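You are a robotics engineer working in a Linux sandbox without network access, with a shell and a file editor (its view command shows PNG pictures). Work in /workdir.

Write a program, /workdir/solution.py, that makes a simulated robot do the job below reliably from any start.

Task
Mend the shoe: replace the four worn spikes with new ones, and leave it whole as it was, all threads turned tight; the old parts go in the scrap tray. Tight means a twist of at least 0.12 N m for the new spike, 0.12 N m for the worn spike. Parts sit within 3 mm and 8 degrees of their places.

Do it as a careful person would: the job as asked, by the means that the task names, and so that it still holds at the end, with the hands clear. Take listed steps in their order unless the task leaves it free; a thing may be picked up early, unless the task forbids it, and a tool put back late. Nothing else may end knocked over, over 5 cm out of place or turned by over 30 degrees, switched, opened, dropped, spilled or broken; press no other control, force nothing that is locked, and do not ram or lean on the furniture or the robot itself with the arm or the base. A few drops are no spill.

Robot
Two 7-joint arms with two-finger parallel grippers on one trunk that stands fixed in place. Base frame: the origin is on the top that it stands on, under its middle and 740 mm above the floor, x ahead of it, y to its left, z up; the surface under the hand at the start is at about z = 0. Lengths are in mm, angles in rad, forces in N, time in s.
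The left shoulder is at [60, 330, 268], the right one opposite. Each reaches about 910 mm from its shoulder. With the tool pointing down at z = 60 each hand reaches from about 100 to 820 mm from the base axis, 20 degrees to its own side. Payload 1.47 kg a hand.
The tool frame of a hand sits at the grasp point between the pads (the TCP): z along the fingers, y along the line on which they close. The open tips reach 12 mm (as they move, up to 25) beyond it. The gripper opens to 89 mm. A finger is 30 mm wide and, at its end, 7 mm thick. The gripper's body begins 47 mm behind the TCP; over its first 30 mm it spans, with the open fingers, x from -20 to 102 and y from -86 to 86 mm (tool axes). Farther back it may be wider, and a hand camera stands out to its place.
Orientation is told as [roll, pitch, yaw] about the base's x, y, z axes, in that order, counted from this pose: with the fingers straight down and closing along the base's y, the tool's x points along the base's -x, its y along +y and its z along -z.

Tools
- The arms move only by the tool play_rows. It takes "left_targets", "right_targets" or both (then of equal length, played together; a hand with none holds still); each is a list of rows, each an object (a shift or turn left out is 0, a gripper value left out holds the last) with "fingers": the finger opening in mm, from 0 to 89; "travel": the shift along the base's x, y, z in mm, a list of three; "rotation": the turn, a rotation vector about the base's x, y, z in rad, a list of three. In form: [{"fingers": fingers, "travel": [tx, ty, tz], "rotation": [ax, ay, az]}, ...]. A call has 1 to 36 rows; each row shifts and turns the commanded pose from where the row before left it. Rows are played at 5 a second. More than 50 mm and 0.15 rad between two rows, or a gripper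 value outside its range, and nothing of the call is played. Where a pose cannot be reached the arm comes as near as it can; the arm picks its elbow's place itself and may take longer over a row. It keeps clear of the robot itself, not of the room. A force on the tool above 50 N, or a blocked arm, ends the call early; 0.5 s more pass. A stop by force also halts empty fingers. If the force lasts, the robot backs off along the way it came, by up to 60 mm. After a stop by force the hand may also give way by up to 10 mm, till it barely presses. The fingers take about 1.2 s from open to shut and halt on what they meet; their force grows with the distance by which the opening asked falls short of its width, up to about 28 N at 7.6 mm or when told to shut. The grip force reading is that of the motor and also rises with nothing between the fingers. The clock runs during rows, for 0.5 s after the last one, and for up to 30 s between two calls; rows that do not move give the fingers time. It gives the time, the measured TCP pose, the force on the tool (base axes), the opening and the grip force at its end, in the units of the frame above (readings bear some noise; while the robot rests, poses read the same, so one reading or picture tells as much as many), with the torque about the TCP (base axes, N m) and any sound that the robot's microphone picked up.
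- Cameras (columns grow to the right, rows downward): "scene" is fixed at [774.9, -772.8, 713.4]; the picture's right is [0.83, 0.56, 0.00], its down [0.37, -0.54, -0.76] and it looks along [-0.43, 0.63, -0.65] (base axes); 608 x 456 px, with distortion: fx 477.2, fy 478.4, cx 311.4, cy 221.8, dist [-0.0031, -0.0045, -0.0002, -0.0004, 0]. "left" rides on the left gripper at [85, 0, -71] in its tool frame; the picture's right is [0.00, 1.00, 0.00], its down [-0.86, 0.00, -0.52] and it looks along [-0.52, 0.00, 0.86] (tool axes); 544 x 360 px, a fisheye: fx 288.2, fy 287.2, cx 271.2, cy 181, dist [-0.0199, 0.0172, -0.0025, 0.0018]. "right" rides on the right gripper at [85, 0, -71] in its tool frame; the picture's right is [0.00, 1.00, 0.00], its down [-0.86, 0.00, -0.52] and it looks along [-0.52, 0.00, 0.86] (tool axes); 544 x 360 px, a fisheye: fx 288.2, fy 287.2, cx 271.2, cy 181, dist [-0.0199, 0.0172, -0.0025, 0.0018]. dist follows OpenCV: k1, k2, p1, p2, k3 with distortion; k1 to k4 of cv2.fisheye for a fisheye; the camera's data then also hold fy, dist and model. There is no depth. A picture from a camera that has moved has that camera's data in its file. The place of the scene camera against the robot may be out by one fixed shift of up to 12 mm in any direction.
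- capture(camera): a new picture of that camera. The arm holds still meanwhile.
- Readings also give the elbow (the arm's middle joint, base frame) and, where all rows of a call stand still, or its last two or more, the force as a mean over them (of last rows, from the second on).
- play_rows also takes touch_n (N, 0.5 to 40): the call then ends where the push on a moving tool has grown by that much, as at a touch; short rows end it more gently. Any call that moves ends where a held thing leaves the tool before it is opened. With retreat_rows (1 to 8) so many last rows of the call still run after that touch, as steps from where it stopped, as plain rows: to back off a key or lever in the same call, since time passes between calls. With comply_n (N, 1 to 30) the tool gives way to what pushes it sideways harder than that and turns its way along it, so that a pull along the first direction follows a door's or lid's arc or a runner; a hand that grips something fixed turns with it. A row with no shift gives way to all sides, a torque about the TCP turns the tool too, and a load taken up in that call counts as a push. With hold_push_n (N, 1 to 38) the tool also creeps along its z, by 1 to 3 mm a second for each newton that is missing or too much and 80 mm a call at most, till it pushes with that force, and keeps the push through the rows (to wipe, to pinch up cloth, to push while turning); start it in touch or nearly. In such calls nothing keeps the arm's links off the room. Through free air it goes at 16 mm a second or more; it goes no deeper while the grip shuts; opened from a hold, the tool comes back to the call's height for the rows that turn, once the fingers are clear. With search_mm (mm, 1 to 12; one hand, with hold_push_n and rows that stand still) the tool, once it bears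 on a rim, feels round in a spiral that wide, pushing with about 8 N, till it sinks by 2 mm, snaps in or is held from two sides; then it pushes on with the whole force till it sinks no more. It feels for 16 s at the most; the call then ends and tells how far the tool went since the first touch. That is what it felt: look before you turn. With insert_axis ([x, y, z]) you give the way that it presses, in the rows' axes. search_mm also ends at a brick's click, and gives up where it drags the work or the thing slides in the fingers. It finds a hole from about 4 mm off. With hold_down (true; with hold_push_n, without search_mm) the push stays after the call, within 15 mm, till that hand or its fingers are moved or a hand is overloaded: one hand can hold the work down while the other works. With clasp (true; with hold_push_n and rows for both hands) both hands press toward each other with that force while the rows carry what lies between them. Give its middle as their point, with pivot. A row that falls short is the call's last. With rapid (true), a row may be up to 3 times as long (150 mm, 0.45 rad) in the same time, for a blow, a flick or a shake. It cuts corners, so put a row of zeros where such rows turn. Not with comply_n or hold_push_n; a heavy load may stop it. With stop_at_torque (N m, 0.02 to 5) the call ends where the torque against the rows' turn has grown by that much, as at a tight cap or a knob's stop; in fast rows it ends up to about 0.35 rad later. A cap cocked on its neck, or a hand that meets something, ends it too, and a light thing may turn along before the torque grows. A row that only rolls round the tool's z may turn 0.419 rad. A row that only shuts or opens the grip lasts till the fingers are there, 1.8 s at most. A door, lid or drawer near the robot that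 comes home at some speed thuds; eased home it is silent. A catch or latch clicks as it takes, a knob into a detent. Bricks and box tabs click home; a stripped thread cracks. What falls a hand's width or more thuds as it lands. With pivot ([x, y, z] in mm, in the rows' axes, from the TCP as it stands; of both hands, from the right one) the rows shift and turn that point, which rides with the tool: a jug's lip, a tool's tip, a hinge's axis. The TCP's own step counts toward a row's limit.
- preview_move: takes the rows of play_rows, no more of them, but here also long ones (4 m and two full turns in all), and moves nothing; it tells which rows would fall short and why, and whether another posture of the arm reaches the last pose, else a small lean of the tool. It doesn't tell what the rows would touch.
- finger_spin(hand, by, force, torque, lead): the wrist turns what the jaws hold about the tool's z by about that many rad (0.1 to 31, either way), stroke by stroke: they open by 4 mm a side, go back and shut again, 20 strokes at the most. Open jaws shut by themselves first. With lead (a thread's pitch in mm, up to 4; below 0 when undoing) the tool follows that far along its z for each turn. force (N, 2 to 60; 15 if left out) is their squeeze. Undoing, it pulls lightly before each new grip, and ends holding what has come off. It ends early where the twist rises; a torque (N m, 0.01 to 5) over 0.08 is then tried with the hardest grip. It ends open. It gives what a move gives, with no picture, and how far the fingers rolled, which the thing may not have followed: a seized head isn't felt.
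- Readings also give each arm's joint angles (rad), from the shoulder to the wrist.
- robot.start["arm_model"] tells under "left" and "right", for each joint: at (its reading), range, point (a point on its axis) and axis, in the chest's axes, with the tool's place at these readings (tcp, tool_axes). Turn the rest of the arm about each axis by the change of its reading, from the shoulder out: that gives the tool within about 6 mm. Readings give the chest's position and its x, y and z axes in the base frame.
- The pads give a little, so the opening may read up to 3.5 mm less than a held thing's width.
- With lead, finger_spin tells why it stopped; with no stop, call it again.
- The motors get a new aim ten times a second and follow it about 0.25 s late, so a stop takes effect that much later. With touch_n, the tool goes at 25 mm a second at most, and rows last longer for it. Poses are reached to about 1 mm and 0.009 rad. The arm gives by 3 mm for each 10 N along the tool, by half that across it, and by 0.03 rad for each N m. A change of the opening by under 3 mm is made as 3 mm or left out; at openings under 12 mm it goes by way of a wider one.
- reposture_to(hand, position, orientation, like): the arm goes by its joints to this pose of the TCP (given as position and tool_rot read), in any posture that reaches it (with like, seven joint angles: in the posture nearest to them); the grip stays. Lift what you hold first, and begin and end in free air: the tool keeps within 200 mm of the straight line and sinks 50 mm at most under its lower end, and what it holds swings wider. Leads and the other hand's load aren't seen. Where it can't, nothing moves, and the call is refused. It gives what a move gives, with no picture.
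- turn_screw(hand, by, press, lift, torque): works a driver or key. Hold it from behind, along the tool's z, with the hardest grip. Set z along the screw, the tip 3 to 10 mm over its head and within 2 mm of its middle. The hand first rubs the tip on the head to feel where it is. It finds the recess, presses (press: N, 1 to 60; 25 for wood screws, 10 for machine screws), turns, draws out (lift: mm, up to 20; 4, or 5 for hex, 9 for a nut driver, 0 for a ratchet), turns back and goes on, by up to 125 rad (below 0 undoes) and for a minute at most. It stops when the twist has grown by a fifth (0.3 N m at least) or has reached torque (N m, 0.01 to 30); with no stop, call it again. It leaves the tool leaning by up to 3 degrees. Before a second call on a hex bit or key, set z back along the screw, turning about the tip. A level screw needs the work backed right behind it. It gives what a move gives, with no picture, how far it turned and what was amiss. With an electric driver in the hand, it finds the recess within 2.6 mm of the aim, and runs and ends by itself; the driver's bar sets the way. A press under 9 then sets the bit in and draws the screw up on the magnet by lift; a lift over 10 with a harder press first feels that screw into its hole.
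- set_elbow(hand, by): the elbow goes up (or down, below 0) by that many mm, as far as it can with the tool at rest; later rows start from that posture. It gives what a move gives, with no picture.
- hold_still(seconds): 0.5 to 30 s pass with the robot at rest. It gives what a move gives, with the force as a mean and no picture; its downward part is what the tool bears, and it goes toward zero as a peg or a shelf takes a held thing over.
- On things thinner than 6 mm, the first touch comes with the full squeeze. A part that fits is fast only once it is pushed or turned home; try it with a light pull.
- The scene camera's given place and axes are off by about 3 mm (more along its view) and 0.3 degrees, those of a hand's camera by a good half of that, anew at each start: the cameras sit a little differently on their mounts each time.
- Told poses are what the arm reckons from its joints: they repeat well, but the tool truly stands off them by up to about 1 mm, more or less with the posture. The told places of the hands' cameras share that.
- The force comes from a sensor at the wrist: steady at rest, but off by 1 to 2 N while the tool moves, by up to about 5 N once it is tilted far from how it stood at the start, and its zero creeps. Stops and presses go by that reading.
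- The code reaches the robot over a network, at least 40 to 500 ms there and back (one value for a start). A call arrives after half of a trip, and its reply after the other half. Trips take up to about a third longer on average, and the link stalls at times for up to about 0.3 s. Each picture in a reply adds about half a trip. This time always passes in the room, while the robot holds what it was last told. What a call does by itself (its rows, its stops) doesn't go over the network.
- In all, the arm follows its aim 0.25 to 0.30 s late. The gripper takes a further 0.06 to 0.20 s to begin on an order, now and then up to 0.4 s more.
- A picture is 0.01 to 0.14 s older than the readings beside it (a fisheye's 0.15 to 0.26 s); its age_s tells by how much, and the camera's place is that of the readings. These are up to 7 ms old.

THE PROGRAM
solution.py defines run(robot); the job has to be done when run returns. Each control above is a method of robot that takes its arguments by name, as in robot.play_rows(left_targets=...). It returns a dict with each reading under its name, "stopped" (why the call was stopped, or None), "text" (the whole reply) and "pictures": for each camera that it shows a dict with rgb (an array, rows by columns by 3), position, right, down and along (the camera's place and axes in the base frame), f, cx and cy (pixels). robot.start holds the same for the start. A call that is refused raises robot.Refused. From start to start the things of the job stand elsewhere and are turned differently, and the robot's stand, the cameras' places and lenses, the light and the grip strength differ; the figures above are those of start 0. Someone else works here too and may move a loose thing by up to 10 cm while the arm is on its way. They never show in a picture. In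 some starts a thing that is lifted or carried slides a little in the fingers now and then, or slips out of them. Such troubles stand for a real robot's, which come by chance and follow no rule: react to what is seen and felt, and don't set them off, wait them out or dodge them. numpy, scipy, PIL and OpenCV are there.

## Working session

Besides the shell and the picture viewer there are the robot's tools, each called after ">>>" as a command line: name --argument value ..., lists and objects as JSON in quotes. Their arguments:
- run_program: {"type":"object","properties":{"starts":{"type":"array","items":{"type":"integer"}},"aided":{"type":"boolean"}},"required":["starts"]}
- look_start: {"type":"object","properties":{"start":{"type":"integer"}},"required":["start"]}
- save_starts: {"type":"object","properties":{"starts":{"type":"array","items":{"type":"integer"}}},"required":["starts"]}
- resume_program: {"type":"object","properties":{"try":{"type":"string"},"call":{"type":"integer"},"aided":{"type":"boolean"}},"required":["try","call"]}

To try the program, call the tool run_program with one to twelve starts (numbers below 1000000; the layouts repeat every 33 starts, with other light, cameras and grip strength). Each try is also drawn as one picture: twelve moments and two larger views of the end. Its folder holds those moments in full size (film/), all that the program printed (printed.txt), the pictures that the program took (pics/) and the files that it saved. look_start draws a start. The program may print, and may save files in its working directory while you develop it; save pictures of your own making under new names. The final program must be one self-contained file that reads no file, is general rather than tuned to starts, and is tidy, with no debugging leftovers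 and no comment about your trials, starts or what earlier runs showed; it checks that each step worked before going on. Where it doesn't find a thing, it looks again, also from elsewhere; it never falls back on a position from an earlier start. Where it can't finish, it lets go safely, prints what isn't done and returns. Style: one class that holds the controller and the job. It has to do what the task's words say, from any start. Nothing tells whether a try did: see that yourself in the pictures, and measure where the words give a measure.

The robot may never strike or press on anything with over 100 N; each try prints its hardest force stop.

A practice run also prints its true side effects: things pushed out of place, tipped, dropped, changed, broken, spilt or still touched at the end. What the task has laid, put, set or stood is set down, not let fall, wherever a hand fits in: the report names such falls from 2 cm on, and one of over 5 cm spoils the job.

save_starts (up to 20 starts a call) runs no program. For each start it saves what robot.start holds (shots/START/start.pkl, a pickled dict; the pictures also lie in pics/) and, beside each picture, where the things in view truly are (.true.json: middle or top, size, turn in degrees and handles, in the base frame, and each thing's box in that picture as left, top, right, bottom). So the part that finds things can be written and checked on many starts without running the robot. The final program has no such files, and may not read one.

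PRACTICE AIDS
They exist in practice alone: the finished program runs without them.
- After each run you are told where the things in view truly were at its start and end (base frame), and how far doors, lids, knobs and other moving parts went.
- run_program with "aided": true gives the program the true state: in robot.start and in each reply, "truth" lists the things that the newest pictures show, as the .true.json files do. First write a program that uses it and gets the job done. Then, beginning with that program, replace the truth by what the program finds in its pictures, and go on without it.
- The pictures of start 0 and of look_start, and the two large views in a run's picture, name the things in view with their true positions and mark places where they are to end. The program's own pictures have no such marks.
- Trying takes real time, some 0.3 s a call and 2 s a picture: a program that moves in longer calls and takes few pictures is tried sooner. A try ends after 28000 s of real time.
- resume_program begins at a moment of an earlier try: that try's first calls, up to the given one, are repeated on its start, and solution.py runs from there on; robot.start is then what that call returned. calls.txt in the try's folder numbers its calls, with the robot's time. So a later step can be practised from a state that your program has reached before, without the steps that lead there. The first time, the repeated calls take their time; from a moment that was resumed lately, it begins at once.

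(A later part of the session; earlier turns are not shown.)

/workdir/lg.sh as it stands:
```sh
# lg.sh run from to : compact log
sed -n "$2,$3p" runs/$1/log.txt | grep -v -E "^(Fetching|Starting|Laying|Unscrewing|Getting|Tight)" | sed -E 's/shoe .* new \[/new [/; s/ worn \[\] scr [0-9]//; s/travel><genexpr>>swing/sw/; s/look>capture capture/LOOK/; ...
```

>>> run_program --starts '[13,22,26]' --aided true

```text
start 13: the program ran to its end; ended at 621 s after 359 calls; force stops 0; side effects: none; picture: runs/017_start13/film.png
truly, at the start (base frame, mm): new spike middle [144.0, 78.0, 7.0], turned -168.0 degrees; new spike middle [262.0, -73.0, 7.0], turned 4.0 degrees; new spike middle [267.0, 380.0, 141.0], turned -90.0 degrees; new spike middle [212.0, 328.0, 141.0], turned -90.0 degrees; new spike middle [123.0, 0.0, 7.0], turned -100.0 degrees; new spike middle [217.0, 228.0, 141.0], turned -90.0 degrees; new spike middle [268.0, 228.0, 141.0], turned -90.0 degrees; new spike middle [302.0, 161.0, 7.0], turned -84.0 degrees; worn spike middle [236.0, 426.0, 140.0], turned -90.0 degrees; worn spike middle [208.0, 380.0, 140.0], turned -90.0 degrees; worn spike middle [268.0, 328.0, 140.0], turned -90.0 degrees; worn spike middle [243.0, 178.0, 140.0], turned -90.0 degrees; scrap top [224.0, 520.0, 4.0], turned -88.0 degrees; spike block middle [314.0, 85.0, 8.0], turned -88.0 degrees; scrap tray middle [224.0, 520.0, 15.0], turned -88.0 degrees
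truly, at the end (base frame, mm): new spike middle [243.0, 178.0, 141.0], turned -9.0 degrees; new spike middle [236.0, 426.0, 141.0], turned 136.0 degrees; new spike middle [267.0, 380.0, 141.0], turned -90.0 degrees; new spike middle [212.0, 328.0, 141.0], turned -90.0 degrees; new spike middle [208.0, 380.0, 141.0], turned 81.0 degrees; new spike middle [217.0, 228.0, 141.0], turned -90.0 degrees; new spike middle [268.0, 228.0, 141.0], turned -90.0 degrees; new spike middle [268.0, 328.0, 141.0], turned -77.0 degrees; worn spike middle [207.0, 575.0, 10.0], turned -75.0 degrees; worn spike middle [257.0, 558.0, 10.0], turned -75.0 degrees; worn spike middle [227.0, 483.0, 11.0], turned -42.0 degrees; worn spike middle [215.0, 534.0, 10.0], turned -105.0 degrees; scrap top [224.0, 520.0, 4.0], turned -88.0 degrees; duct tape middle [640.0, -250.0, 24.0], turned -90.0 degrees
  That failed: the spike isn't where it was seen.
Checking the work.
Done: 4 spikes replaced and tight, the worn ones are in the tray.
sim time 621.1 calls 359 cpu 42

start 22: the program ran to its end; ended at 704 s after 384 calls; force stops 0; side effects: none; picture: runs/017_start22/film.png
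truly, at the start (base frame, mm): new spike middle [118.0, -51.0, 7.0], turned 88.0 degrees; new spike middle [89.0, -163.0, 7.0], turned -53.0 degrees; new spike middle [217.0, 130.0, 141.0], turned -90.0 degrees; new spike middle [162.0, 78.0, 141.0], turned -90.0 degrees; new spike middle [69.0, 122.0, 7.0], turned 14.0 degrees; new spike middle [167.0, -22.0, 141.0], turned -90.0 degrees; new spike middle [218.0, -22.0, 141.0], turned -90.0 degrees; new spike middle [272.0, -314.0, 11.0], turned -50.0 degrees; worn spike middle [186.0, 176.0, 140.0], turned -90.0 degrees; worn spike middle [158.0, 130.0, 140.0], turned -90.0 degrees; worn spike middle [218.0, 78.0, 140.0], turned -90.0 degrees; worn spike middle [193.0, -72.0, 140.0], turned -90.0 degrees; scrap top [218.0, 247.0, 4.0], turned 38.0 degrees; scrap tray middle [218.0, 247.0, 15.0], turned 38.0 degrees
truly, at the end (base frame, mm): new spike middle [158.0, 130.0, 141.0], turned 114.0 degrees; new spike middle [218.0, 78.0, 141.0], turned 56.0 degrees; new spike middle [217.0, 130.0, 141.0], turned -90.0 degrees; new spike middle [162.0, 78.0, 141.0], turned -90.0 degrees; new spike middle [193.0, -72.0, 141.0], turned -24.0 degrees; new spike middle [167.0, -22.0, 141.0], turned -90.0 degrees; new spike middle [218.0, -22.0, 141.0], turned -90.0 degrees; new spike middle [186.0, 176.0, 141.0], turned -71.0 degrees; worn spike middle [227.0, 301.0, 10.0], turned 94.0 degrees; worn spike middle [212.0, 223.0, 10.0], turned 26.0 degrees; worn spike middle [235.0, 262.0, 10.0], turned -179.0 degrees; scrap top [218.0, 248.0, 4.0], turned 38.0 degrees
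Checking the work.
Done: 4 spikes replaced and tight, the worn ones are in the tray.
sim time 704.4 calls 384 cpu 56

start 26: the program ran to its end; ended at 994 s after 502 calls; force stops 2, the hardest at 50 N; side effects: none; picture: runs/017_start26/film.png
truly, at the start (base frame, mm): new spike middle [73.0, -184.0, 7.0], turned 81.0 degrees; new spike middle [296.0, -250.0, 7.0], turned 30.0 degrees; new spike middle [217.0, 30.0, 141.0], turned -90.0 degrees; new spike middle [162.0, -22.0, 141.0], turned -90.0 degrees; new spike middle [275.0, -361.0, 7.0], turned 172.0 degrees; new spike middle [167.0, -122.0, 141.0], turned -90.0 degrees; new spike middle [218.0, -122.0, 141.0], turned -90.0 degrees; new spike middle [148.0, -209.0, 7.0], turned 98.0 degrees; worn spike middle [186.0, 76.0, 140.0], turned -90.0 degrees; worn spike middle [158.0, 30.0, 140.0], turned -90.0 degrees; worn spike middle [218.0, -22.0, 140.0], turned -90.0 degrees; worn spike middle [193.0, -172.0, 140.0], turned -90.0 degrees; scrap top [188.0, 165.0, 4.0], turned -132.0 degrees; spike block middle [190.0, -305.0, 8.0], turned -90.0 degrees
truly, at the end (base frame, mm): new spike middle [193.0, -172.0, 141.0], turned -2.0 degrees; new spike middle [218.0, -22.0, 141.0], turned 82.0 degrees; new spike middle [217.0, 30.0, 141.0], turned -90.0 degrees; new spike middle [162.0, -22.0, 141.0], turned -90.0 degrees; new spike middle [158.0, 30.0, 141.0], turned -76.0 degrees; new spike middle [167.0, -122.0, 141.0], turned -90.0 degrees; new spike middle [218.0, -122.0, 141.0], turned -90.0 degrees; new spike middle [186.0, 76.0, 141.0], turned 139.0 degrees; worn spike middle [186.0, 214.0, 10.0], turned -3.0 degrees; worn spike middle [173.0, 149.0, 10.0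], turned 121.0 degrees; worn spike middle [159.0, 187.0, 10.0], turned 135.0 degrees; worn spike middle [206.0, 181.0, 10.0], turned -179.0 degrees; scrap top [188.0, 165.0, 4.0], turned -131.0 degrees; mug middle [480.0, 870.0, 48.0], turned -50.0 degrees; shaft shims carton middle [620.0, 900.0, 28.0], turned -95.0 degrees; masking tape middle [600.0, 1070.0, 13.0], turned -90.0 degrees
  That failed: the new spike didn't start in its thread.
  That failed: there is no free way for the arm.
  That failed: stopped in row 4 (left hand): the force on the tool passed its limit at 50 N (the readings are from after the stop); the commanded pose is now the measured one.
  That failed: stopped in row 4 (left hand): the force on the tool passed its limit at 50 N (the readings are from after the stop); the commanded pose is now the measured one.
  That failed: the arm has no room for a move.
  That failed: there is no free way for the arm.
  That failed: there is no free way for the arm.
  That failed: there is no free way for the arm.
Checking the work.
Done: 4 spikes replaced and tight, the worn ones are in the tray.
sim time 993.6 calls 502 cpu 157
```

```bash
cd /workdir && grep -n -E "FAILED|50 N|shove|didn't start" runs/017_start26/log.txt | cut -c1-150 | head -60
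```

```text
132:  That failed: the new spike didn't start in its thread.
138:== FAILED
248:== FAILED
336:250 scrap>put_down>move l 4x{'travel': [-2.9, -1.78, -14.82]}  t 468.1 p [192.3, 143.7, 53.2] r [-0.002, 0.176, 0.523] F [0.1, 0.1, 0.3] Tz 0.01 w
337:  That failed: stopped in row 4 (left hand): the force on the tool passed its limit at 50 N (the readings are from after the stop); the commanded 
338:251 back_off>withdraw l 12x{'travel': [2.76, 1.64, 18.05]}  t 471.4 p [226.0, 162.2, 270.8] r [-0.002, 0.177, 0.525] F [0.4, 0.5, 0.0] Tz 0.0 w 24
343:== FAILED
346:254 travel><genexpr>>swing l   t 474.6 p [227.3, 159.6, 188.6] r [0.051, -0.339, 0.347] F [0.3, 0.1, 0.1] Tz 0.0 w 24.7 q [-0.977, 1.269, 2.372, 2
347:255 travel><genexpr>>swing l   t 475.9 p [221.7, 147.2, 157.8] r [0.004, 0.152, 0.536] F [0.3, 0.5, -0.1] Tz 0.01 w 24.7 q [-1.237, 1.396, 2.117, 
348:256 travel><genexpr>>swing l   t 476.9 p [203.8, 149.8, 111.6] r [0.002, 0.173, 0.527] F [0.0, 0.3, -0.2] Tz 0.0 w 24.7 q [-1.332, 1.346, 1.993, 2
351:258 scrap>put_down>move l 4x{'travel': [-3.04, -1.69, -14.72]}  t 479.8 p [192.4, 143.6, 53.8] r [-0.007, 0.18, 0.518] F [0.2, -0.5, 0.2] Tz -0.02
352:  That failed: stopped in row 4 (left hand): the force on the tool passed its limit at 50 N (the readings are from after the stop); the commanded 
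353:259 back_off>withdraw l 12x{'travel': [2.79, 1.74, 18.04]}  t 483.1 p [225.7, 163.8, 270.3] r [-0.005, 0.178, 0.52] F [0.1, 0.1, -0.2] Tz 0.0 w 24
358:== FAILED
361:262 travel><genexpr>>swing l   t 486.0 p [227.3, 159.4, 188.5] r [0.051, -0.338, 0.345] F [0.2, 0.0, 0.3] Tz -0.01 w 24.7 q [-0.976, 1.271, 2.372,
362:263 travel><genexpr>>swing l   t 487.6 p [200.7, 165.0, 91.1] r [-0.002, 0.347, 0.522] F [0.6, 0.2, -0.2] Tz 0.01 w 24.7 q [-1.473, 1.415, 1.815, 
365:265 scrap>put_down>move l 3x{'travel': [-6.05, -3.27, -12.33]}  t 490.2 p [181.8, 155.9, 53.5] r [0.0, 0.349, 0.524] F [0.2, 0.6, -0.1] Tz 0.02 w 
366:266 scrap>put_down>feel_toward l 25x{'travel': [0.03, -0.03, -1.5]} {'touch_n': 3.0} t 494.3 p [182.2, 155.1, 34.2] r [0.0, 0.349, 0.524] F [0.6, 
367:267 scrap>put_down>release l 1x{'fingers': 36.0}  t 495.6 p [182.2, 155.1, 34.1] r [0.0, 0.351, 0.524] F [0.4, 0.5, 0.1] Tz 0.02 w 35.5  ['stops s
369:268 back_off>release l 1x{'fingers': 36.0}  t 496.5 p [182.2, 155.1, 34.1] r [0.0, 0.35, 0.524] F [-0.1, 0.3, 0.1] Tz 0.03 w 35.5  ['stops so far:
370:269 back_off>withdraw l 2x{'travel': [2.97, 1.72, 9.39]}  t 497.6 p [188.1, 158.8, 53.2] r [0.0, 0.35, 0.524] F [0.3, 0.2, -0.2] Tz 0.01 w 35.5  [
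375:== FAILED
378:272 travel><genexpr>>swing l   t 508.3 p [200.5, 165.1, 90.6] r [0.0, 0.35, 0.524] F [0.4, 0.3, -0.3] Tz 0.0 w 35.5 q [-1.473, 1.415, 1.813, 2.904
379:273 travel><genexpr>>swing l   t 510.1 p [355.5, 1.7, 126.6] r [0.469, 0.279, 1.515] F [0.2, 0.6, -0.2] Tz 0.04 w 35.5 q [-0.632, 1.08, 1.499, 2.0
380:274 travel><genexpr>>swing l   t 512.8 p [387.9, -273.4, 347.7] r [0.579, 0.307, 2.286] F [0.4, 0.6, -0.4] Tz 0.0 w 35.5 q [0.211, 0.775, 1.175, 1
381:275 travel><genexpr>>swing l   t 514.5 p [275.0, -304.3, 120.6] r [0.0, 0.352, 1.569] F [0.4, 0.3, -0.3] Tz -0.01 w 35.5 q [0.459, 0.86, 0.972, 1.
385:277 travel><genexpr>>swing l   t 518.6 p [269.5, -358.6, 89.1] r [-0.004, 0.0, -0.263] F [0.5, 0.5, 0.2] Tz 0.0 w 35.5 q [1.101, 1.278, 0.698, 0.5
386:278 fetch>move l 1x{'travel': [-0.03, -0.51, 0.4]}  t 519.7 p [269.8, -358.7, 89.4] r [0.004, -0.002, -0.262] F [0.2, 0.2, -0.4] Tz 0.0 w 35.5  ['
390:280 fetch>pick_up>move l 2x{'travel': [-0.23, -0.24, -19.95]}  t 521.4 p [269.2, -359.6, 50.5] r [-0.002, 0.0, -0.262] F [-0.1, 0.1, 0.6] Tz 0.0 w
391:281 fetch>pick_up>feel_toward l 15x{'travel': [0.01, 0.03, -1.4]} {'touch_n': 5} t 525.1 p [269.1, -359.5, 29.1] r [-0.002, 0.0, -0.262] F [0.2, 0
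392:282 fetch>pick_up>shut l 1x{'fingers': 0}  t 526.5 p [269.1, -359.4, 29.0] r [-0.002, 0.0, -0.262] F [-0.1, -0.2, 0.4] Tz 0.0 w 24.7  ['stops so f
393:283 fetch>pick_up>withdraw l 4x{'travel': [0.01, 0.03, 15.0]}  t 528.1 p [268.6, -359.6, 88.7] r [0.002, 0.002, -0.262] F [-0.1, 0.0, -0.3] Tz 0.0
399:285 travel><genexpr>>swing l   t 531.9 p [449.9, 45.3, 88.5] r [0.002, 0.0, 1.047] F [0.1, 0.6, -0.2] Tz 0.0 w 24.7 q [0.545, 0.244, 0.087, 2.169,
400:286 set_aside>put_down>move l 3x{'travel': [-0.07, -0.53, -14.83]}  t 533.3 p [449.7, 42.7, 44.3] r [0.002, -0.002, 1.045] F [0.1, 0.1, 0.1] Tz 0.
401:287 set_aside>put_down>feel_toward l 23x{'travel': [-0.0, 0.04, -1.45]} {'touch_n': 3.0} t 536.7 p [449.7, 42.7, 29.0] r [0.002, -0.002, 1.045] F 
402:288 set_aside>put_down>release l 1x{'fingers': 36.0}  t 538.0 p [449.7, 42.8, 28.9] r [0.0, 0.007, 1.045] F [0.1, 0.0, 0.2] Tz 0.0 w 35.5  ['stops
403:289 set_aside>put_down>move l 1x{'travel': [0.07, 0.12, 20.0]}  t 538.9 p [449.3, 43.1, 49.0] r [0.0, 0.007, 1.045] F [0.6, 0.0, 0.0] Tz -0.01 w 3
404:290 set_aside>put_down>withdraw l 3x{'travel': [0.05, 0.08, 13.33]}  t 540.2 p [449.6, 43.2, 89.3] r [0.0, 0.007, 1.045] F [0.2, -0.1, 0.0] Tz -0.
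407:291 travel><genexpr>>swing l   t 541.4 p [459.8, 60.4, 133.6] r [0.002, 0.002, 1.047] F [-0.3, 0.0, 0.0] Tz -0.01 w 35.5 q [0.492, 0.161, 0.105, 2
411:293 travel><genexpr>>swing l   t 543.4 p [452.4, 47.9, 89.3] r [-0.002, -0.003, 0.784] F [0.1, 0.4, 0.0] Tz -0.01 w 35.5 q [0.487, 0.243, 0.14, 2.
412:294 fetch>move l 1x{'travel': [0.0, -0.12, 0.2]}  t 544.4 p [452.4, 48.1, 89.0] r [0.005, 0.002, 0.786] F [0.1, 0.2, 0.1] Tz -0.01 w 35.5  ['stops
416:296 fetch>pick_up>move l 2x{'travel': [0.2, -0.06, -19.75]}  t 546.1 p [452.8, 47.4, 50.4] r [0.002, 0.0, 0.786] F [0.0, 0.2, 0.0] Tz 0.0 w 35.5  
417:297 fetch>pick_up>feel_toward l 14x{'travel': [0.0, 0.04, -1.49]} {'touch_n': 5} t 549.6 p [453.0, 47.8, 29.1] r [-0.005, -0.003, 0.786] F [0.1, 0
418:298 fetch>pick_up>shut l 1x{'fingers': 0}  t 551.1 p [453.0, 47.9, 29.1] r [-0.009, 0.004, 0.785] F [0.1, 0.0, 0.2] Tz 0.01 w 24.7  ['stops so far
419:299 fetch>pick_up>withdraw l 4x{'travel': [-0.05, 0.14, 15.0]}  t 552.6 p [452.8, 48.3, 89.7] r [-0.01, 0.005, 0.785] F [-0.1, 0.2, 0.0] Tz -0.01 
425:301 travel><genexpr>>swing l   t 556.4 p [158.3, 30.6, 225.3] r [-0.002, 0.0, 1.307] F [0.1, 0.1, -0.1] Tz -0.01 w 24.7 q [0.787, -0.586, 0.408, 2
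426:302 insert>move l 3x{'travel': [-0.13, -0.09, -14.4]}  t 557.7 p [157.9, 29.7, 181.9] r [-0.002, -0.002, 1.307] F [0.1, 0.3, -0.1] Tz 0.0 w 24.7  
430:304 insert>start_thread>move l 1x{'travel': [0.06, 0.55, -5.8]}  t 559.6 p [158.7, 30.4, 176.8] r [0.005, 0.0, 1.316] F [0.1, 0.1, 0.1] Tz -0.01 w
431:305 insert>start_thread>feel_toward l 12x{'travel': [-0.06, -0.01, -1.39]} {'touch_n': 3.0} t 562.1 p [158.0, 30.3, 166.0] r [-0.003, 0.0, 1.307] 
432:306 insert>start_thread l 2x{} {'hold_push_n': 8, 'search_mm': 5} t 579.4 p [158.6, 30.9, 165.1] r [0.023, 0.035, 1.344] F [7.3, -0.4, 7.2] Tz 0.0
433:307 insert>start_thread l 1x{'travel': [0.0, 0.0, -1.5]}  t 580.3 p [158.6, 30.9, 165.0] r [0.025, 0.035, 1.344] F [7.2, 0.8, 9.4] Tz -0.01 w 24.5
434:308 insert>start_thread>twist l 15x{'rotation': [0.0, 0.0, -0.14], 'travel': [0.0, 0.0, -0.07]} {'pivot': [-0.0, -0.0, -0.0]} t 584.0 p [157.9, 29
435:309 insert>start_thread l 1x{'travel': [0.0, 0.0, 1.0]}  t 584.9 p [157.8, 29.7, 163.9] r [0.028, 0.016, -0.752] F [3.4, -2.7, 8.3] Tz -0.03 w 24.
436:310 insert>start_thread>lifts_off l 3x{'travel': [0.0, 0.0, 1.3]}  t 586.1 p [157.8, 29.7, 163.9] r [0.026, 0.016, -0.752] F [5.0, -7.5, -0.8] Tz 
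437:311 insert>start_thread>lifts_off l 2x{'travel': [0.0, 0.0, -3.9]}  t 588.3 p [157.7, 30.8, 162.0] r [0.033, 0.012, -0.754] F [4.2, -2.6, 4.9] Tz 
438:312 insert>tighten>move l 1x{'travel': [0.0, 0.0, 5.0]}  t 589.2 p [156.3, 33.6, 163.4] r [0.037, 0.023, -0.754] F [0.4, 1.1, 1.1] Tz 0.0 w 35.3  
439:313 tighten>roll_back>twist l 7x{'rotation': [0.0, 0.0, 0.29], 'travel': [0.0, 0.0, 0.14]}  t 591.3 p [155.6, 33.5, 163.7] r [0.037, 0.023, 1.311]
440:314 tighten>straddle>move l 1x{'travel': [2.31, -3.2, 12.3], 'rotation': [0.01, -0.04, -0.0]}  t 592.2 p [158.0, 30.2, 176.0] r [-0.001, 0.003, 1.
441:315 tighten>straddle>feel_toward l 13x{'travel': [-0.01, 0.01, -1.46]} {'touch_n': 3.0} t 595.0 p [158.2, 30.1, 162.8] r [0.0, 0.003, 1.308] F [0.
442:316 tighten>grip_at>move l 1x{'travel': [-0.29, 0.2, 3.5]}  t 595.9 p [157.6, 30.1, 166.1] r [-0.002, -0.003, 1.309] F [0.1, -0.1, -0.2] Tz -0.01 
```

```bash
cd /workdir && for r in 13 22; do grep -E "shove|locate|inside|failed" runs/017_start$r/log.txt | sed -E 's/ r \[[^]]*\]//; s/ Tz [-0-9.]+//; s/stopped in row ([0-9]+).*/STOP \1/' | cut -c1-170 | awk '/shove/{p=14} p>0{print; p--}' | head -24; echo; done
```

```text
54 fetch>shove l 1x{'fingers': 0}  t 113.3 p [345.3, 172.6, 75.5] F [0.8, -0.8, 0.4] w 0.0  
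55 fetch>shove>move l 3x{'travel': [-16.16, -4.28, -10.77]}  t 114.6 p [297.2, 160.2, 43.5] F [0.9, -0.8, 0.4] w 0.0  
56 fetch>shove>feel_toward l 10x{'travel': [-0.04, -0.04, -1.43]} {'touch_n': 3.0} t 117.2 p [296.8, 159.7, 29.9] F [0.6, -0.6, 0.7] w 0.0  
57 fetch>shove>move l 17x{'travel': [2.55, 1.47, 0.0]} {'touch_n': 12} t 121.2 p [339.5, 185.5, 29.5] F [1.2, -0.9, 0.4] w 0.0  
58 fetch>shove>move l 1x{'travel': [0.0, 0.0, 12.0]}  t 122.1 p [339.4, 185.6, 41.7] F [1.0, -0.4, 0.1] w 0.0  
59 fetch>shove>move l 3x{'travel': [-14.2, -8.62, 0.5]}  t 123.3 p [296.6, 159.9, 43.4] F [1.0, -0.7, 0.4] w 0.0  
60 fetch>shove>move l 3x{'travel': [16.3, 4.17, 10.7]}  t 124.5 p [345.5, 172.6, 75.3] F [0.9, -0.7, 0.5] w 0.0  
61 fetch>shove>release l 1x{'fingers': 36.0}  t 126.4 p [345.6, 172.5, 75.3] F [1.0, -0.8, 0.5] w 36.0  
   locate 1 [144.42  78.21   7.  ] tilt 0 misfit 0.043 floor 0.0 truth [144.0, 78.0, 7.0] tilt 0 err [0.42 0.21 0.  ]
   locate 2 [144.62  78.34   7.  ] tilt 0 misfit 0.043 floor 0.0 truth [144.0, 78.0, 7.0] tilt 0 err [0.62 0.34 0.  ]
   inside [ 0.61  0.   22.5 ] axis [-0. -0. -1.] truth [144.0, 79.0, 68.0] tilt 0 err [ 0.56  0.34 -0.9 ]
   inside [ 0.61  0.   22.5 ] axis [-0. -0. -1.] truth [243.0, 178.0, 161.0] tilt 1 err [ 0.3  -0.2  -0.79]
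   locate 1 [357.94 177.93   7.  ] tilt 0 misfit 0.037 floor 0.0 truth [356.0, 178.0, 7.0] tilt 0 err [ 1.94 -0.07  0.  ]
   locate 2 [357.57 177.7    7.  ] tilt 0 misfit 0.051 floor 0.0 truth [356.0, 178.0, 7.0] tilt 0 err [ 1.57 -0.3   0.  ]
   inside [ 0.07  0.   22.5 ] axis [ 0.  0. -1.] truth [357.0, 179.0, 67.0] tilt 1 err [ 0.27 -0.48  0.4 ]
   inside [ 0.07  0.   22.5 ] axis [ 0.  0. -1.] truth [268.0, 328.0, 160.0] tilt 0 err [ 0.52 -0.02 -0.3 ]
   locate 1 [123.64   0.04   7.  ] tilt 0 misfit 0.034 floor 0.0 truth [123.0, 0.0, 7.0] tilt 0 err [0.64 0.04 0.  ]
   locate 2 [123.75  -0.22   7.  ] tilt 0 misfit 0.046 floor 0.0 truth [123.0, 0.0, 7.0] tilt 0 err [ 0.75 -0.22  0.  ]
   inside [-0.84  0.   22.5 ] axis [ 0. -0. -1.] truth [122.0, 0.0, 88.0] tilt 0 err [ 1.41 -0.05 -0.  ]
   inside [-0.84  0.   22.5 ] axis [ 0. -0. -1.] truth [209.0, 378.0, 161.0] tilt 0 err [-0.26  0.93 -0.9 ]
   locate 1 [187.84 585.27  11.  ] tilt 0 misfit 0.575 floor 4.0 truth [208.0, 380.0, 141.0] tilt 0 err [ -20.16  205.27 -130.  ]

138 fetch>shove l 1x{'fingers': 0}  t 285.3 p [119.4, -43.5, 185.8] F [0.0, 0.5, -0.2] w 0.0  
139 fetch>shove>move l 8x{'travel': [0.07, 0.03, -17.51]}  t 287.6 p [120.5, -43.7, 45.1] F [0.0, 0.5, 0.2] w 0.0  
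140 fetch>shove>feel_toward l 9x{'travel': [-0.06, 0.05, -1.49]} {'touch_n': 3.0} t 290.3 p [120.0, -44.0, 35.0] F [0.1, 0.5, 0.3] w 0.0  ["STOP 9
141 fetch>shove>move l 17x{'travel': [-0.0, -2.94, 0.0]} {'touch_n': 12} t 294.4 p [119.5, -92.2, 35.0] F [-0.1, 0.4, 0.0] w 0.0  
142 fetch>shove>move l 1x{'travel': [0.0, 0.0, 12.0]}  t 295.3 p [119.6, -91.8, 46.9] F [-0.2, 0.4, -0.1] w 0.0  
143 fetch>shove>move l 3x{'travel': [0.11, 16.18, -0.4]}  t 296.6 p [120.2, -43.6, 45.4] F [0.1, 0.5, -0.4] w 0.0  
144 fetch>shove>move l 8x{'travel': [-0.16, -0.04, 17.5]}  t 298.8 p [119.0, -44.2, 186.3] F [-0.2, 0.3, -0.3] w 0.0  
145 fetch>shove>release l 1x{'fingers': 36.0}  t 300.4 p [119.1, -44.3, 186.1] F [-0.2, 0.4, 0.0] w 36.0  
   locate 1 [  88.46 -163.61    7.  ] tilt 0 misfit 0.043 floor 0.0 truth [89.0, -163.0, 7.0] tilt 0 err [-0.54 -0.61  0.  ]
   locate 2 [  88.03 -163.32    7.  ] tilt 0 misfit 0.043 floor 0.0 truth [89.0, -163.0, 7.0] tilt 0 err [-0.97 -0.32  0.  ]
   inside [-0.16  0.   22.8 ] axis [ 0.  0. -1.] truth [89.0, -163.0, 67.0] tilt 0 err [-1.22 -0.48  0.3 ]
   inside [-0.16  0.   22.8 ] axis [ 0.  0. -1.] truth [217.0, 80.0, 160.0] tilt 0 err [ 1.2  -1.53 -0.1 ]
   locate 1 [ 99.02 -86.9    7.  ] tilt 0 misfit 0.046 floor 0.0 truth [99.0, -87.0, 7.0] tilt 0 err [0.02 0.1  0.  ]
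   locate 2 [ 99.58 -86.71   7.  ] tilt 0 misfit 0.058 floor 0.0 truth [99.0, -87.0, 7.0] tilt 0 err [0.58 0.29 0.  ]
   inside [-0.03  0.   22.6 ] axis [ 0. -0. -1.] truth [100.0, -88.0, 108.0] tilt 0 err [-0.32  1.11 -0.5 ]
   inside [-0.03  0.   22.6 ] axis [ 0. -0. -1.] truth [159.0, 130.0, 161.0] tilt 0 err [ 0.42  0.1  -0.1 ]
   locate 1 [ 272.84 -313.47   11.1 ] tilt 54 misfit 0.070 floor 0.0 truth [272.0, -314.0, 11.0] tilt 51 err [0.84 0.53 0.1 ]
   locate 2 [ 273.49 -312.58   10.4 ] tilt 47 misfit 0.107 floor 0.0 truth [272.0, -314.0, 11.0] tilt 51 err [ 1.49  1.42 -0.6 ]
309 fetch>shove l 1x{'fingers': 0}  t 577.6 p [302.6, -313.0, 102.4] F [0.0, 0.3, 0.1] w 0.0  
310 fetch>shove>move l 4x{'travel': [0.1, 0.11, -15.1]}  t 579.1 p [303.7, -312.0, 41.9] F [0.1, 0.2, 0.1] w 0.0  
311 fetch>shove>feel_toward l 10x{'travel': [-0.07, -0.06, -1.39]} {'touch_n': 3.0} t 581.8 p [303.0, -313.4, 28.0] F [-0.1, 0.5, 0.2] w 0.0  
312 fetch>shove>move l 17x{'travel': [-2.84, -0.76, 0.0]} {'touch_n': 12} t 585.9 p [254.6, -326.5, 27.9] F [0.1, 0.4, 0.1] w 0.0  
313 fetch>shove>move l 1x{'travel': [0.0, 0.0, 12.0]}  t 586.9 p [254.7, -326.4, 39.3] F [0.2, 0.1, -0.4] w 0.0  
314 fetch>shove>move l 3x{'travel': [16.1, 4.61, 0.9]}  t 588.2 p [303.1, -313.0, 43.2] F [-0.1, 0.3, 0.0] w 0.0  
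```

```bash
cd /workdir && ls && wc -l src/*.py && cat build.sh && cat src/a_geometry.py
```

```text
D.pkl
base.py
build.sh
cam.py
e1.py
e2.py
e3.py
e4.py
e5.py
e6.py
e7.py
e8.py
e9.py
ed1.py
ed2.py
ed3.py
ed4.py
ed5.py
ed6.py
edit.py
kin.py
lg.sh
m
main.py
mock.py
mock1.txt
mock2.txt
mockall.sh
o1.txt
overlay.py
pics
replay.py
runs
shape.py
sheet.py
shots
solution.py
src
src_014
src_015
start0
t1.py
t10.py
t11.py
t12.py
t13.py
t14.py
t15.py
t16.py
t17.py
t18.py
t19.py
t2.py
t20.py
t21.py
t22.py
t23.py
t24.py
t25.py
t26.py
t27.py
t28.py
t29.py
t3.py
t30.py
t31.py
t32.py
t33.py
t34.py
t35.py
t36.py
t37.py
t38.py
t4.py
t5.py
t6.py
t7.py
t8.py
t9.py
truth.py
v
  271 src/a_geometry.py
  281 src/b_vision.py
  380 src/c_class.py
  273 src/d_looking.py
   69 src/dev.py
  419 src/e_job.py
 1693 total
cd /workdir; cat src/a_geometry.py src/b_vision.py src/c_class.py src/d_looking.py src/e_job.py > main.py
if [ "$1" = dev ]; then cat main.py src/dev.py > solution.py; else cp main.py solution.py; fi
"""Replace the worn spikes of a shoe that stands sole up on a cobbler's last.

Lengths are in mm and angles in rad. A pose is a 4 x 4 matrix in the robot's base frame unless
its name says otherwise. A step that goes wrong raises RuntimeError; the job then backs off,
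looks again and takes up whatever is left to do.
"""
import time
from collections import Counter
from functools import partial
from itertools import combinations, permutations, product
from types import SimpleNamespace as Record

import cv2
import numpy as np
from scipy.optimize import least_squares
from scipy.spatial.transform import Rotation

HANDS = ("left", "right")
UP = np.array([0.0, 0.0, 1.0])
FINGERS_DOWN = np.diag([-1.0, 1.0, -1.0, 1.0])

# The shoe, in its own frame: the origin is on the bench under the heel socket, x points to the heel.
SOCKETS = np.array([(0, 0), (-50, -25.9), (-50, 25), (-150, -31.1), (-150, 25.2), (-201.8, -34.9),
                    (-201.9, 24.2), (-247.9, -6.8)])
SOLE = 139.0            # height of the treads and of the sockets' mouths
SEATED = 141.0          # height of the middle of a spike that is screwed home
# Solids are upright rounded boxes: x, y, angle, half length, half width, rounding, bottom, top.
SHOE = np.array([(x, y, 0, 0, 0, radius, bottom, SOLE) for x, y, radius, bottom in (
    (-238, -6, 32, 95), (-215, -6, 43, 82), (-185, -4, 51, 70), (-160, -3, 52, 58), (-130, -2, 48, 45),
    (-100, -1, 44, 28), (-70, -1, 42, 10), (-42, -1, 42, 10), (-15, -1, 42, 20))])
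FOOT_PLATE = np.array([(-43, 0, 0, 45, 45, 8, 0, 10)])
BENCH = np.array([(-115, 62, 0, 715, 428, 0, -50, 0)])
KEEP_OUT = np.array([(0, 975, 0, 2000, 500, 0, 0, 2000), (1085, 0, 0, 500, 2000, 0, 0, 2000),
                     (-655, 435, 0, 185, 65, 10, 0, 90), (440, 400, 0, 0, 0, 90, 0, 80),
                     (-1450, 0, 0, 500, 2000, 0, 0, 200)])

# The loose things. A spike's frame sits in the middle of its disc, z points from stem to prongs.
TRAY_SIZE, TRAY_FLOOR = (160, 120, 30), 4.0
BLOCK_SIZE = (120, 110, 16)
SPIKE_RADIUS, STEM_END = 12.5, 7.0
PRONG_TOP = {"new": 7.5, "worn": 5.0}
ROUND_ABOUT = np.array([(0, 0, 0), (13, 0, 0), (-13, 0, 0), (0, 13, 0), (0, -13, 0)])

# Turning and gripping.
PITCH = 3.0             # of the thread
STROKE = 2 * np.pi / 3  # one turn of the wrist; two prongs on, so that the pads meet the same faces
SNUG, TIGHT = 0.10, 0.19  # N m; the job asks for 0.12
LEAST_TURN = 4.5        # a spike that gets tight sooner sits crooked in its thread
OPEN = 36.0             # finger opening round a spike
TIP = 25.0              # how far the fingertips reach beyond the TCP when they hold a spike
BITE = 2.5              # how far they reach beyond the middle of the disc
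HOVER = 60.0
TIPPED = 0.445          # how far a spike leans when it rests on its stem and its rim
PITCHES = np.radians([0, 10, -10, 20, -20, 28, -28, 35, -35, 42, 50, 57])

# The robot: capsules (link, end, end, radius) of the right arm from its shoulder with all joints at
# zero, balls (x, y, z, radius, margin) of the hand in the tool frame, and the stand between the arms.
ARM_CAPSULES = (
    (0, (0, 0, -235), (0, 0, -120), 48), (0, (-45, 0, -240), (-80, 0, -240), 23),
    (1, (0, 0, -85), (0, 0, -20), 47), (1, (0, -10, 0), (0, 30, 0), 52),
    (2, (0, 75, 0), (0, 75, 105), 52), (2, (0, 38, 108), (0, 0, 110), 50), (2, (0, 0, 150), (0, 0, 200), 47),
    (3, (17, 0, 227), (40, 0, 262), 46), (3, (52, -15, 293), (52, 15, 293), 47),
    (4, (52, -65, 293), (-20, -65, 365), 47), (4, (-22, -32, 367), (-25, 0, 370), 45),
    (4, (-25, 0, 405), (-25, 0, 480), 42), (5, (-25, -18, 510), (-25, -55, 570), 42),
    (5, (-25, -55, 602), (-25, -55, 635), 42), (6, (-25, 0, 635), (-101, 0, 625), 46),
    (6, (-101, 0, 657), (-101, 0, 720), 43))
FINGER_BALLS = np.array([(x, side * y, z, radius, margin) for side in (1, -1) for xs, y, z, radius, margin in (
    ((-11.5, 0, 11.5), 3.5, 20.5, 3.5, 1), ((-11.5, 0, 11.5), 5, 9, 5, 2), ((-7, 7), 5, -5, 9, 3),
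    ((0,), 12, -25, 16, 6), ((0,), 28, -38, 12, 6), ((0,), 41, -44, 11, 6)) for x in xs])
GRIPPER_BALLS = np.array([(x, y, z, radius, 6) for x, ys, z, radius in (
    (-10, (-22, 0, 22), -56, 12), (18, (-22, 0, 22), -56, 12), (2, (-35, 35), -60, 17), (3, (-25, 25), -82, 27),
    (2, (-14, 14), -108, 31), (0, (0,), -135, 37), (0, (0,), -162, 37), (0, (-46, 46), -160, 12),
    (-38, (0,), -92, 19), (-38, (0,), -108, 19), (87, (0,), -80, 21), (66, (0,), -93, 10), (48, (0,), -104, 10))
    for y in ys])
LINK_MARGIN = 14.0
LEVERS = np.array([600, 600, 450, 450, 280, 280, 110])  # how far each joint moves the arm at most, per rad
STAND = np.array([(0, 0, 0, 0, 0, 46, 0, 72), (-24, 0, 0, 76, 15, 20, 68, 106)])
MAST = np.array([(-0.225 * (z - 95), 0, z, 21) for z in range(110, 900, 22)])
LENS = np.array([85.0, 0.0, -71.0])


# ---------------------------------------------------------------------------------------------- geometry

def pose_at(position=(0, 0, 0), turn=(0, 0, 0)):
    """The pose with this position and this rotation vector."""
    pose = np.eye(4)
    pose[:3, :3] = Rotation.from_rotvec(turn).as_matrix()
    pose[:3, 3] = position
    return pose


def tool_pose(position, yaw, pitch=0.0, roll=0.0):
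    """Fingers down, then leant about the closing line (positive lifts the camera) and across it."""
    return pose_at(position, yaw * UP) @ pose_at(turn=(roll, pitch, 0)) @ FINGERS_DOWN


def shifted(pose, shift):
    return pose_at(shift) @ pose


def drawn_back(poses, distance, upward):
    """Poses drawn back along the fingers or, where upward holds, straight up."""
    poses = np.array(poses)
    poses[..., :3, 3] += distance * np.where(np.asarray(upward)[..., None], UP, -poses[..., :3, 2])
    return poses


def rolled(pose, angle):
    """A tool that points down, turned anticlockwise as seen from above."""
    return pose @ pose_at(turn=-angle * UP)


def carry(pose, points):
    return np.asarray(points, float) @ pose[:3, :3].T + pose[:3, 3]


def unit(vectors):
    return vectors / np.linalg.norm(vectors, axis=-1, keepdims=True)


def distance(a, b):
    return np.linalg.norm(np.asarray(a) - b, axis=-1)


def wrapped(angle):
    return (angle + np.pi) % (2 * np.pi) - np.pi


def direction(angle):
    return np.array([np.cos(angle), np.sin(angle), 0])


def heading(pose):
    return np.arctan2(pose[1, 0], pose[0, 0])


def tilt(pose):
    return np.arccos(np.clip(pose[2, 2], -1, 1))


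def difference(goal, pose):
    """Shift and rotation vector, in base axes, from poses to goals."""
    turn = goal[..., :3, :3] @ np.swapaxes(pose[..., :3, :3], -1, -2)
    return goal[..., :3, 3] - pose[..., :3, 3], Rotation.from_matrix(turn).as_rotvec()


def placed(solids, pose):
    """Solids given in an upright frame, in the base frame."""
    solids = np.array(solids, float)
    solids[:, :2] = solids[:, :2] @ pose[:2, :2].T + pose[:2, 3]
    solids[:, 2] += heading(pose)
    return solids


def outline_distance(points, solid):
    """Signed distance of points from a solid's ground plan."""
    x, y, angle, length, width, rounding = map(float, solid[:6])
    cos, sin = float(np.cos(angle)), float(np.sin(angle))
    dx, dy = points[..., 0] - x, points[..., 1] - y
    u, v = np.abs(cos * dx + sin * dy) - length, np.abs(cos * dy - sin * dx) - width
    return np.sqrt(np.maximum(u, 0) ** 2 + np.maximum(v, 0) ** 2) + np.minimum(np.maximum(u, v), 0) - rounding


def solid_distance(points, solids):
    """Signed distance of points from the nearest solid; only meant for the first 120 mm."""
    flat = np.asarray(points, np.float32).reshape(-1, 3)
    nearest = np.full(len(flat), 120, np.float32)
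    for top in set(solids[:, 7]):
        low = np.flatnonzero(flat[:, 2] < top + 120)
        some, best = flat[low], nearest[low]
        for solid in solids[solids[:, 7] == top]:
            side = outline_distance(some, solid)
            end = np.maximum(float(solid[6]) - some[:, 2], some[:, 2] - float(top))
            outside = np.sqrt(np.maximum(side, 0) ** 2 + np.maximum(end, 0) ** 2)
            best = np.minimum(best, outside + np.minimum(np.maximum(side, end), 0))
        nearest[low] = best
    return nearest.reshape(np.shape(points)[:-1])


def ball_distance(points, balls):
    """Distance of points from the nearest of some balls (x, y, z, radius)."""
    flat, centres = np.asarray(points, np.float32).reshape(-1, 3), balls[:, :3].astype(np.float32)
    squared = (flat ** 2).sum(1)[:, None] + (centres ** 2).sum(1) - 2 * flat @ centres.T
    return (np.sqrt(np.maximum(squared, 0)) - balls[:, 3].astype(np.float32)).min(1).reshape(np.shape(points)[:-1])


# -------------------------------------------------------------------------------------------- kinematics

def hand_balls(opening):
    return np.concatenate([FINGER_BALLS + np.sign(FINGER_BALLS) * (0, opening / 2, 0, 0, 0), GRIPPER_BALLS])


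def model_arm(start, hand):
    """The arm's joints as twists, and its body as balls that ride on its links."""
    told = start["arm_model"][hand]
    chest = pose_at(start["chest position"])
    chest[:3, :3] = np.transpose(start["chest axes"])
    points, axes = carry(chest, told["point"]), unit(np.array(told["axis"]) @ chest[:3, :3].T)
    twists = np.zeros((7, 4, 4))
    twists[:, :3, :3] = np.cross(np.eye(3), axes[:, None])
    twists[:, :3, 3] = np.cross(points, axes)
    tool = pose_at(told["tcp"])
    tool[:3, :3] = np.transpose(told["tool_axes"])
    arm = Record(at=np.array(told["at"]), limits=np.transpose(told["range"]), points=points, axes=axes,
                 twists=twists, squares=twists @ twists, tool=chest @ tool, shoulder=points[0])
    from_zero = np.linalg.inv(link_poses(arm, np.zeros((1, 7)))[0])
    mirror = (1, -1 if hand == "left" else 1, 1)
    balls = [(link, *carry(from_zero[link], arm.shoulder + centre * mirror), radius, LINK_MARGIN)
             for link, a, b, radius in ARM_CAPSULES for centre in np.linspace(a, b, int(distance(a, b) / 40) + 2)]
    balls = np.array(balls + [(7, *carry(arm.tool, ball[:3]), *ball[3:]) for ball in hand_balls(OPEN)])
    arm.link, arm.radius, arm.margin = balls[:, 0].astype(int), balls[:, 4], balls[:, 5]
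    arm.centres = np.c_[balls[:, 1:4], np.ones(len(balls))]
    apart = arm.link[:, None] - arm.link
    arm.pairs = np.nonzero((apart >= 3) | (apart >= 2) & (arm.link[:, None] == 7) & (arm.radius[:, None] == 21))
    arm.limits[:, 1] = np.clip(arm.limits[:, 1], -1.85, 1.85)  # farther down, the upper arm nears its own post
    return arm


def link_poses(arm, joints):
    """How each of the eight links is displaced, for rows of joint angles."""
    angles = (joints - arm.at)[:, :, None, None]
    steps = np.eye(4) + np.sin(angles) * arm.twists + (1 - np.cos(angles)) * arm.squares
    links = np.empty((len(joints), 8, 4, 4))
    links[:, 0] = np.eye(4)
    for joint in range(7):
        links[:, joint + 1] = links[:, joint] @ steps[:, joint]
    return links


def tool_poses(arm, joints):
    return link_poses(arm, joints)[:, 7] @ arm.tool


def ball_centres(arm, joints):
    links = link_poses(arm, joints)
    return np.concatenate([links[:, link, :3] @ arm.centres[arm.link == link].T for link in range(8)], 2).swapaxes(1, 2)


def elbow_rise(arm, joints):
    """How well the elbow points upward from the line between shoulder and wrist: 1 at best, below 0 if it hangs."""
    links = link_poses(arm, joints)
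    elbow, wrist = (links[:, joint, :3] @ np.append(arm.points[joint], 1) - arm.shoulder for joint in (3, 5))
    return unit(np.cross(np.cross(wrist, elbow), wrist))[:, 2]


def reach(arm, joints, goals, steps):
    """Least joint motion toward the goals, as the robot itself follows rows; also tells which got there."""
    lever = 200.0
    for step in range(steps + 1):
        links = link_poses(arm, joints)
        tool = links[:, 7] @ arm.tool
        shift, turn = difference(goals, tool)
        error = np.c_[shift, lever * turn]
        if step == steps:
            return joints, np.linalg.norm(error, axis=1) < 1.5
        axes = np.einsum("njab,jb->nja", links[:, :7, :3, :3], arm.axes)
        points = np.einsum("njab,jb->nja", links[:, :7, :3, :3], arm.points) + links[:, :7, :3, 3]
        rates = np.concatenate([np.cross(axes, tool[:, None, :3, 3] - points), lever * axes], 2)
        change = (rates @ np.linalg.solve(rates.swapaxes(1, 2) @ rates + 25 * np.eye(6), error[..., None]))[..., 0]
        joints = joints + change / np.maximum(1, np.abs(change).max(1, keepdims=True) / 0.5)


def seed_postures(arm, goals, present):
    """First guesses for each goal: the present posture, and the elbow up or leaning to either side."""
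    toward = goals[:, :3, 3] - 200 * goals[:, :3, 2] - arm.shoulder
    leans = ((0.7, -0.5, -0.6, -0.4), (1.4, -0.9, -1.1, -0.9), (1.5, 0.7, -1.9, 0.7), (2.2, -1.2, -1.3, -1.2))
    shapes = [(0, 0, 0, 2, 0, 1.2, 0)] + [(side * base, lean, side * upper, 2.1, side * lower, 1.3, 0)
                                          for side in (1, -1) for base, lean, upper, lower in leans]
    seeds = np.repeat([shapes], len(goals), 0)
    seeds[:, :, 0] += np.sign(arm.axes[0, 2]) * np.arctan2(toward[:, 1], toward[:, 0])[:, None]
    return np.concatenate([np.broadcast_to(present, (len(goals), 1, 7)), seeds], 1)
```

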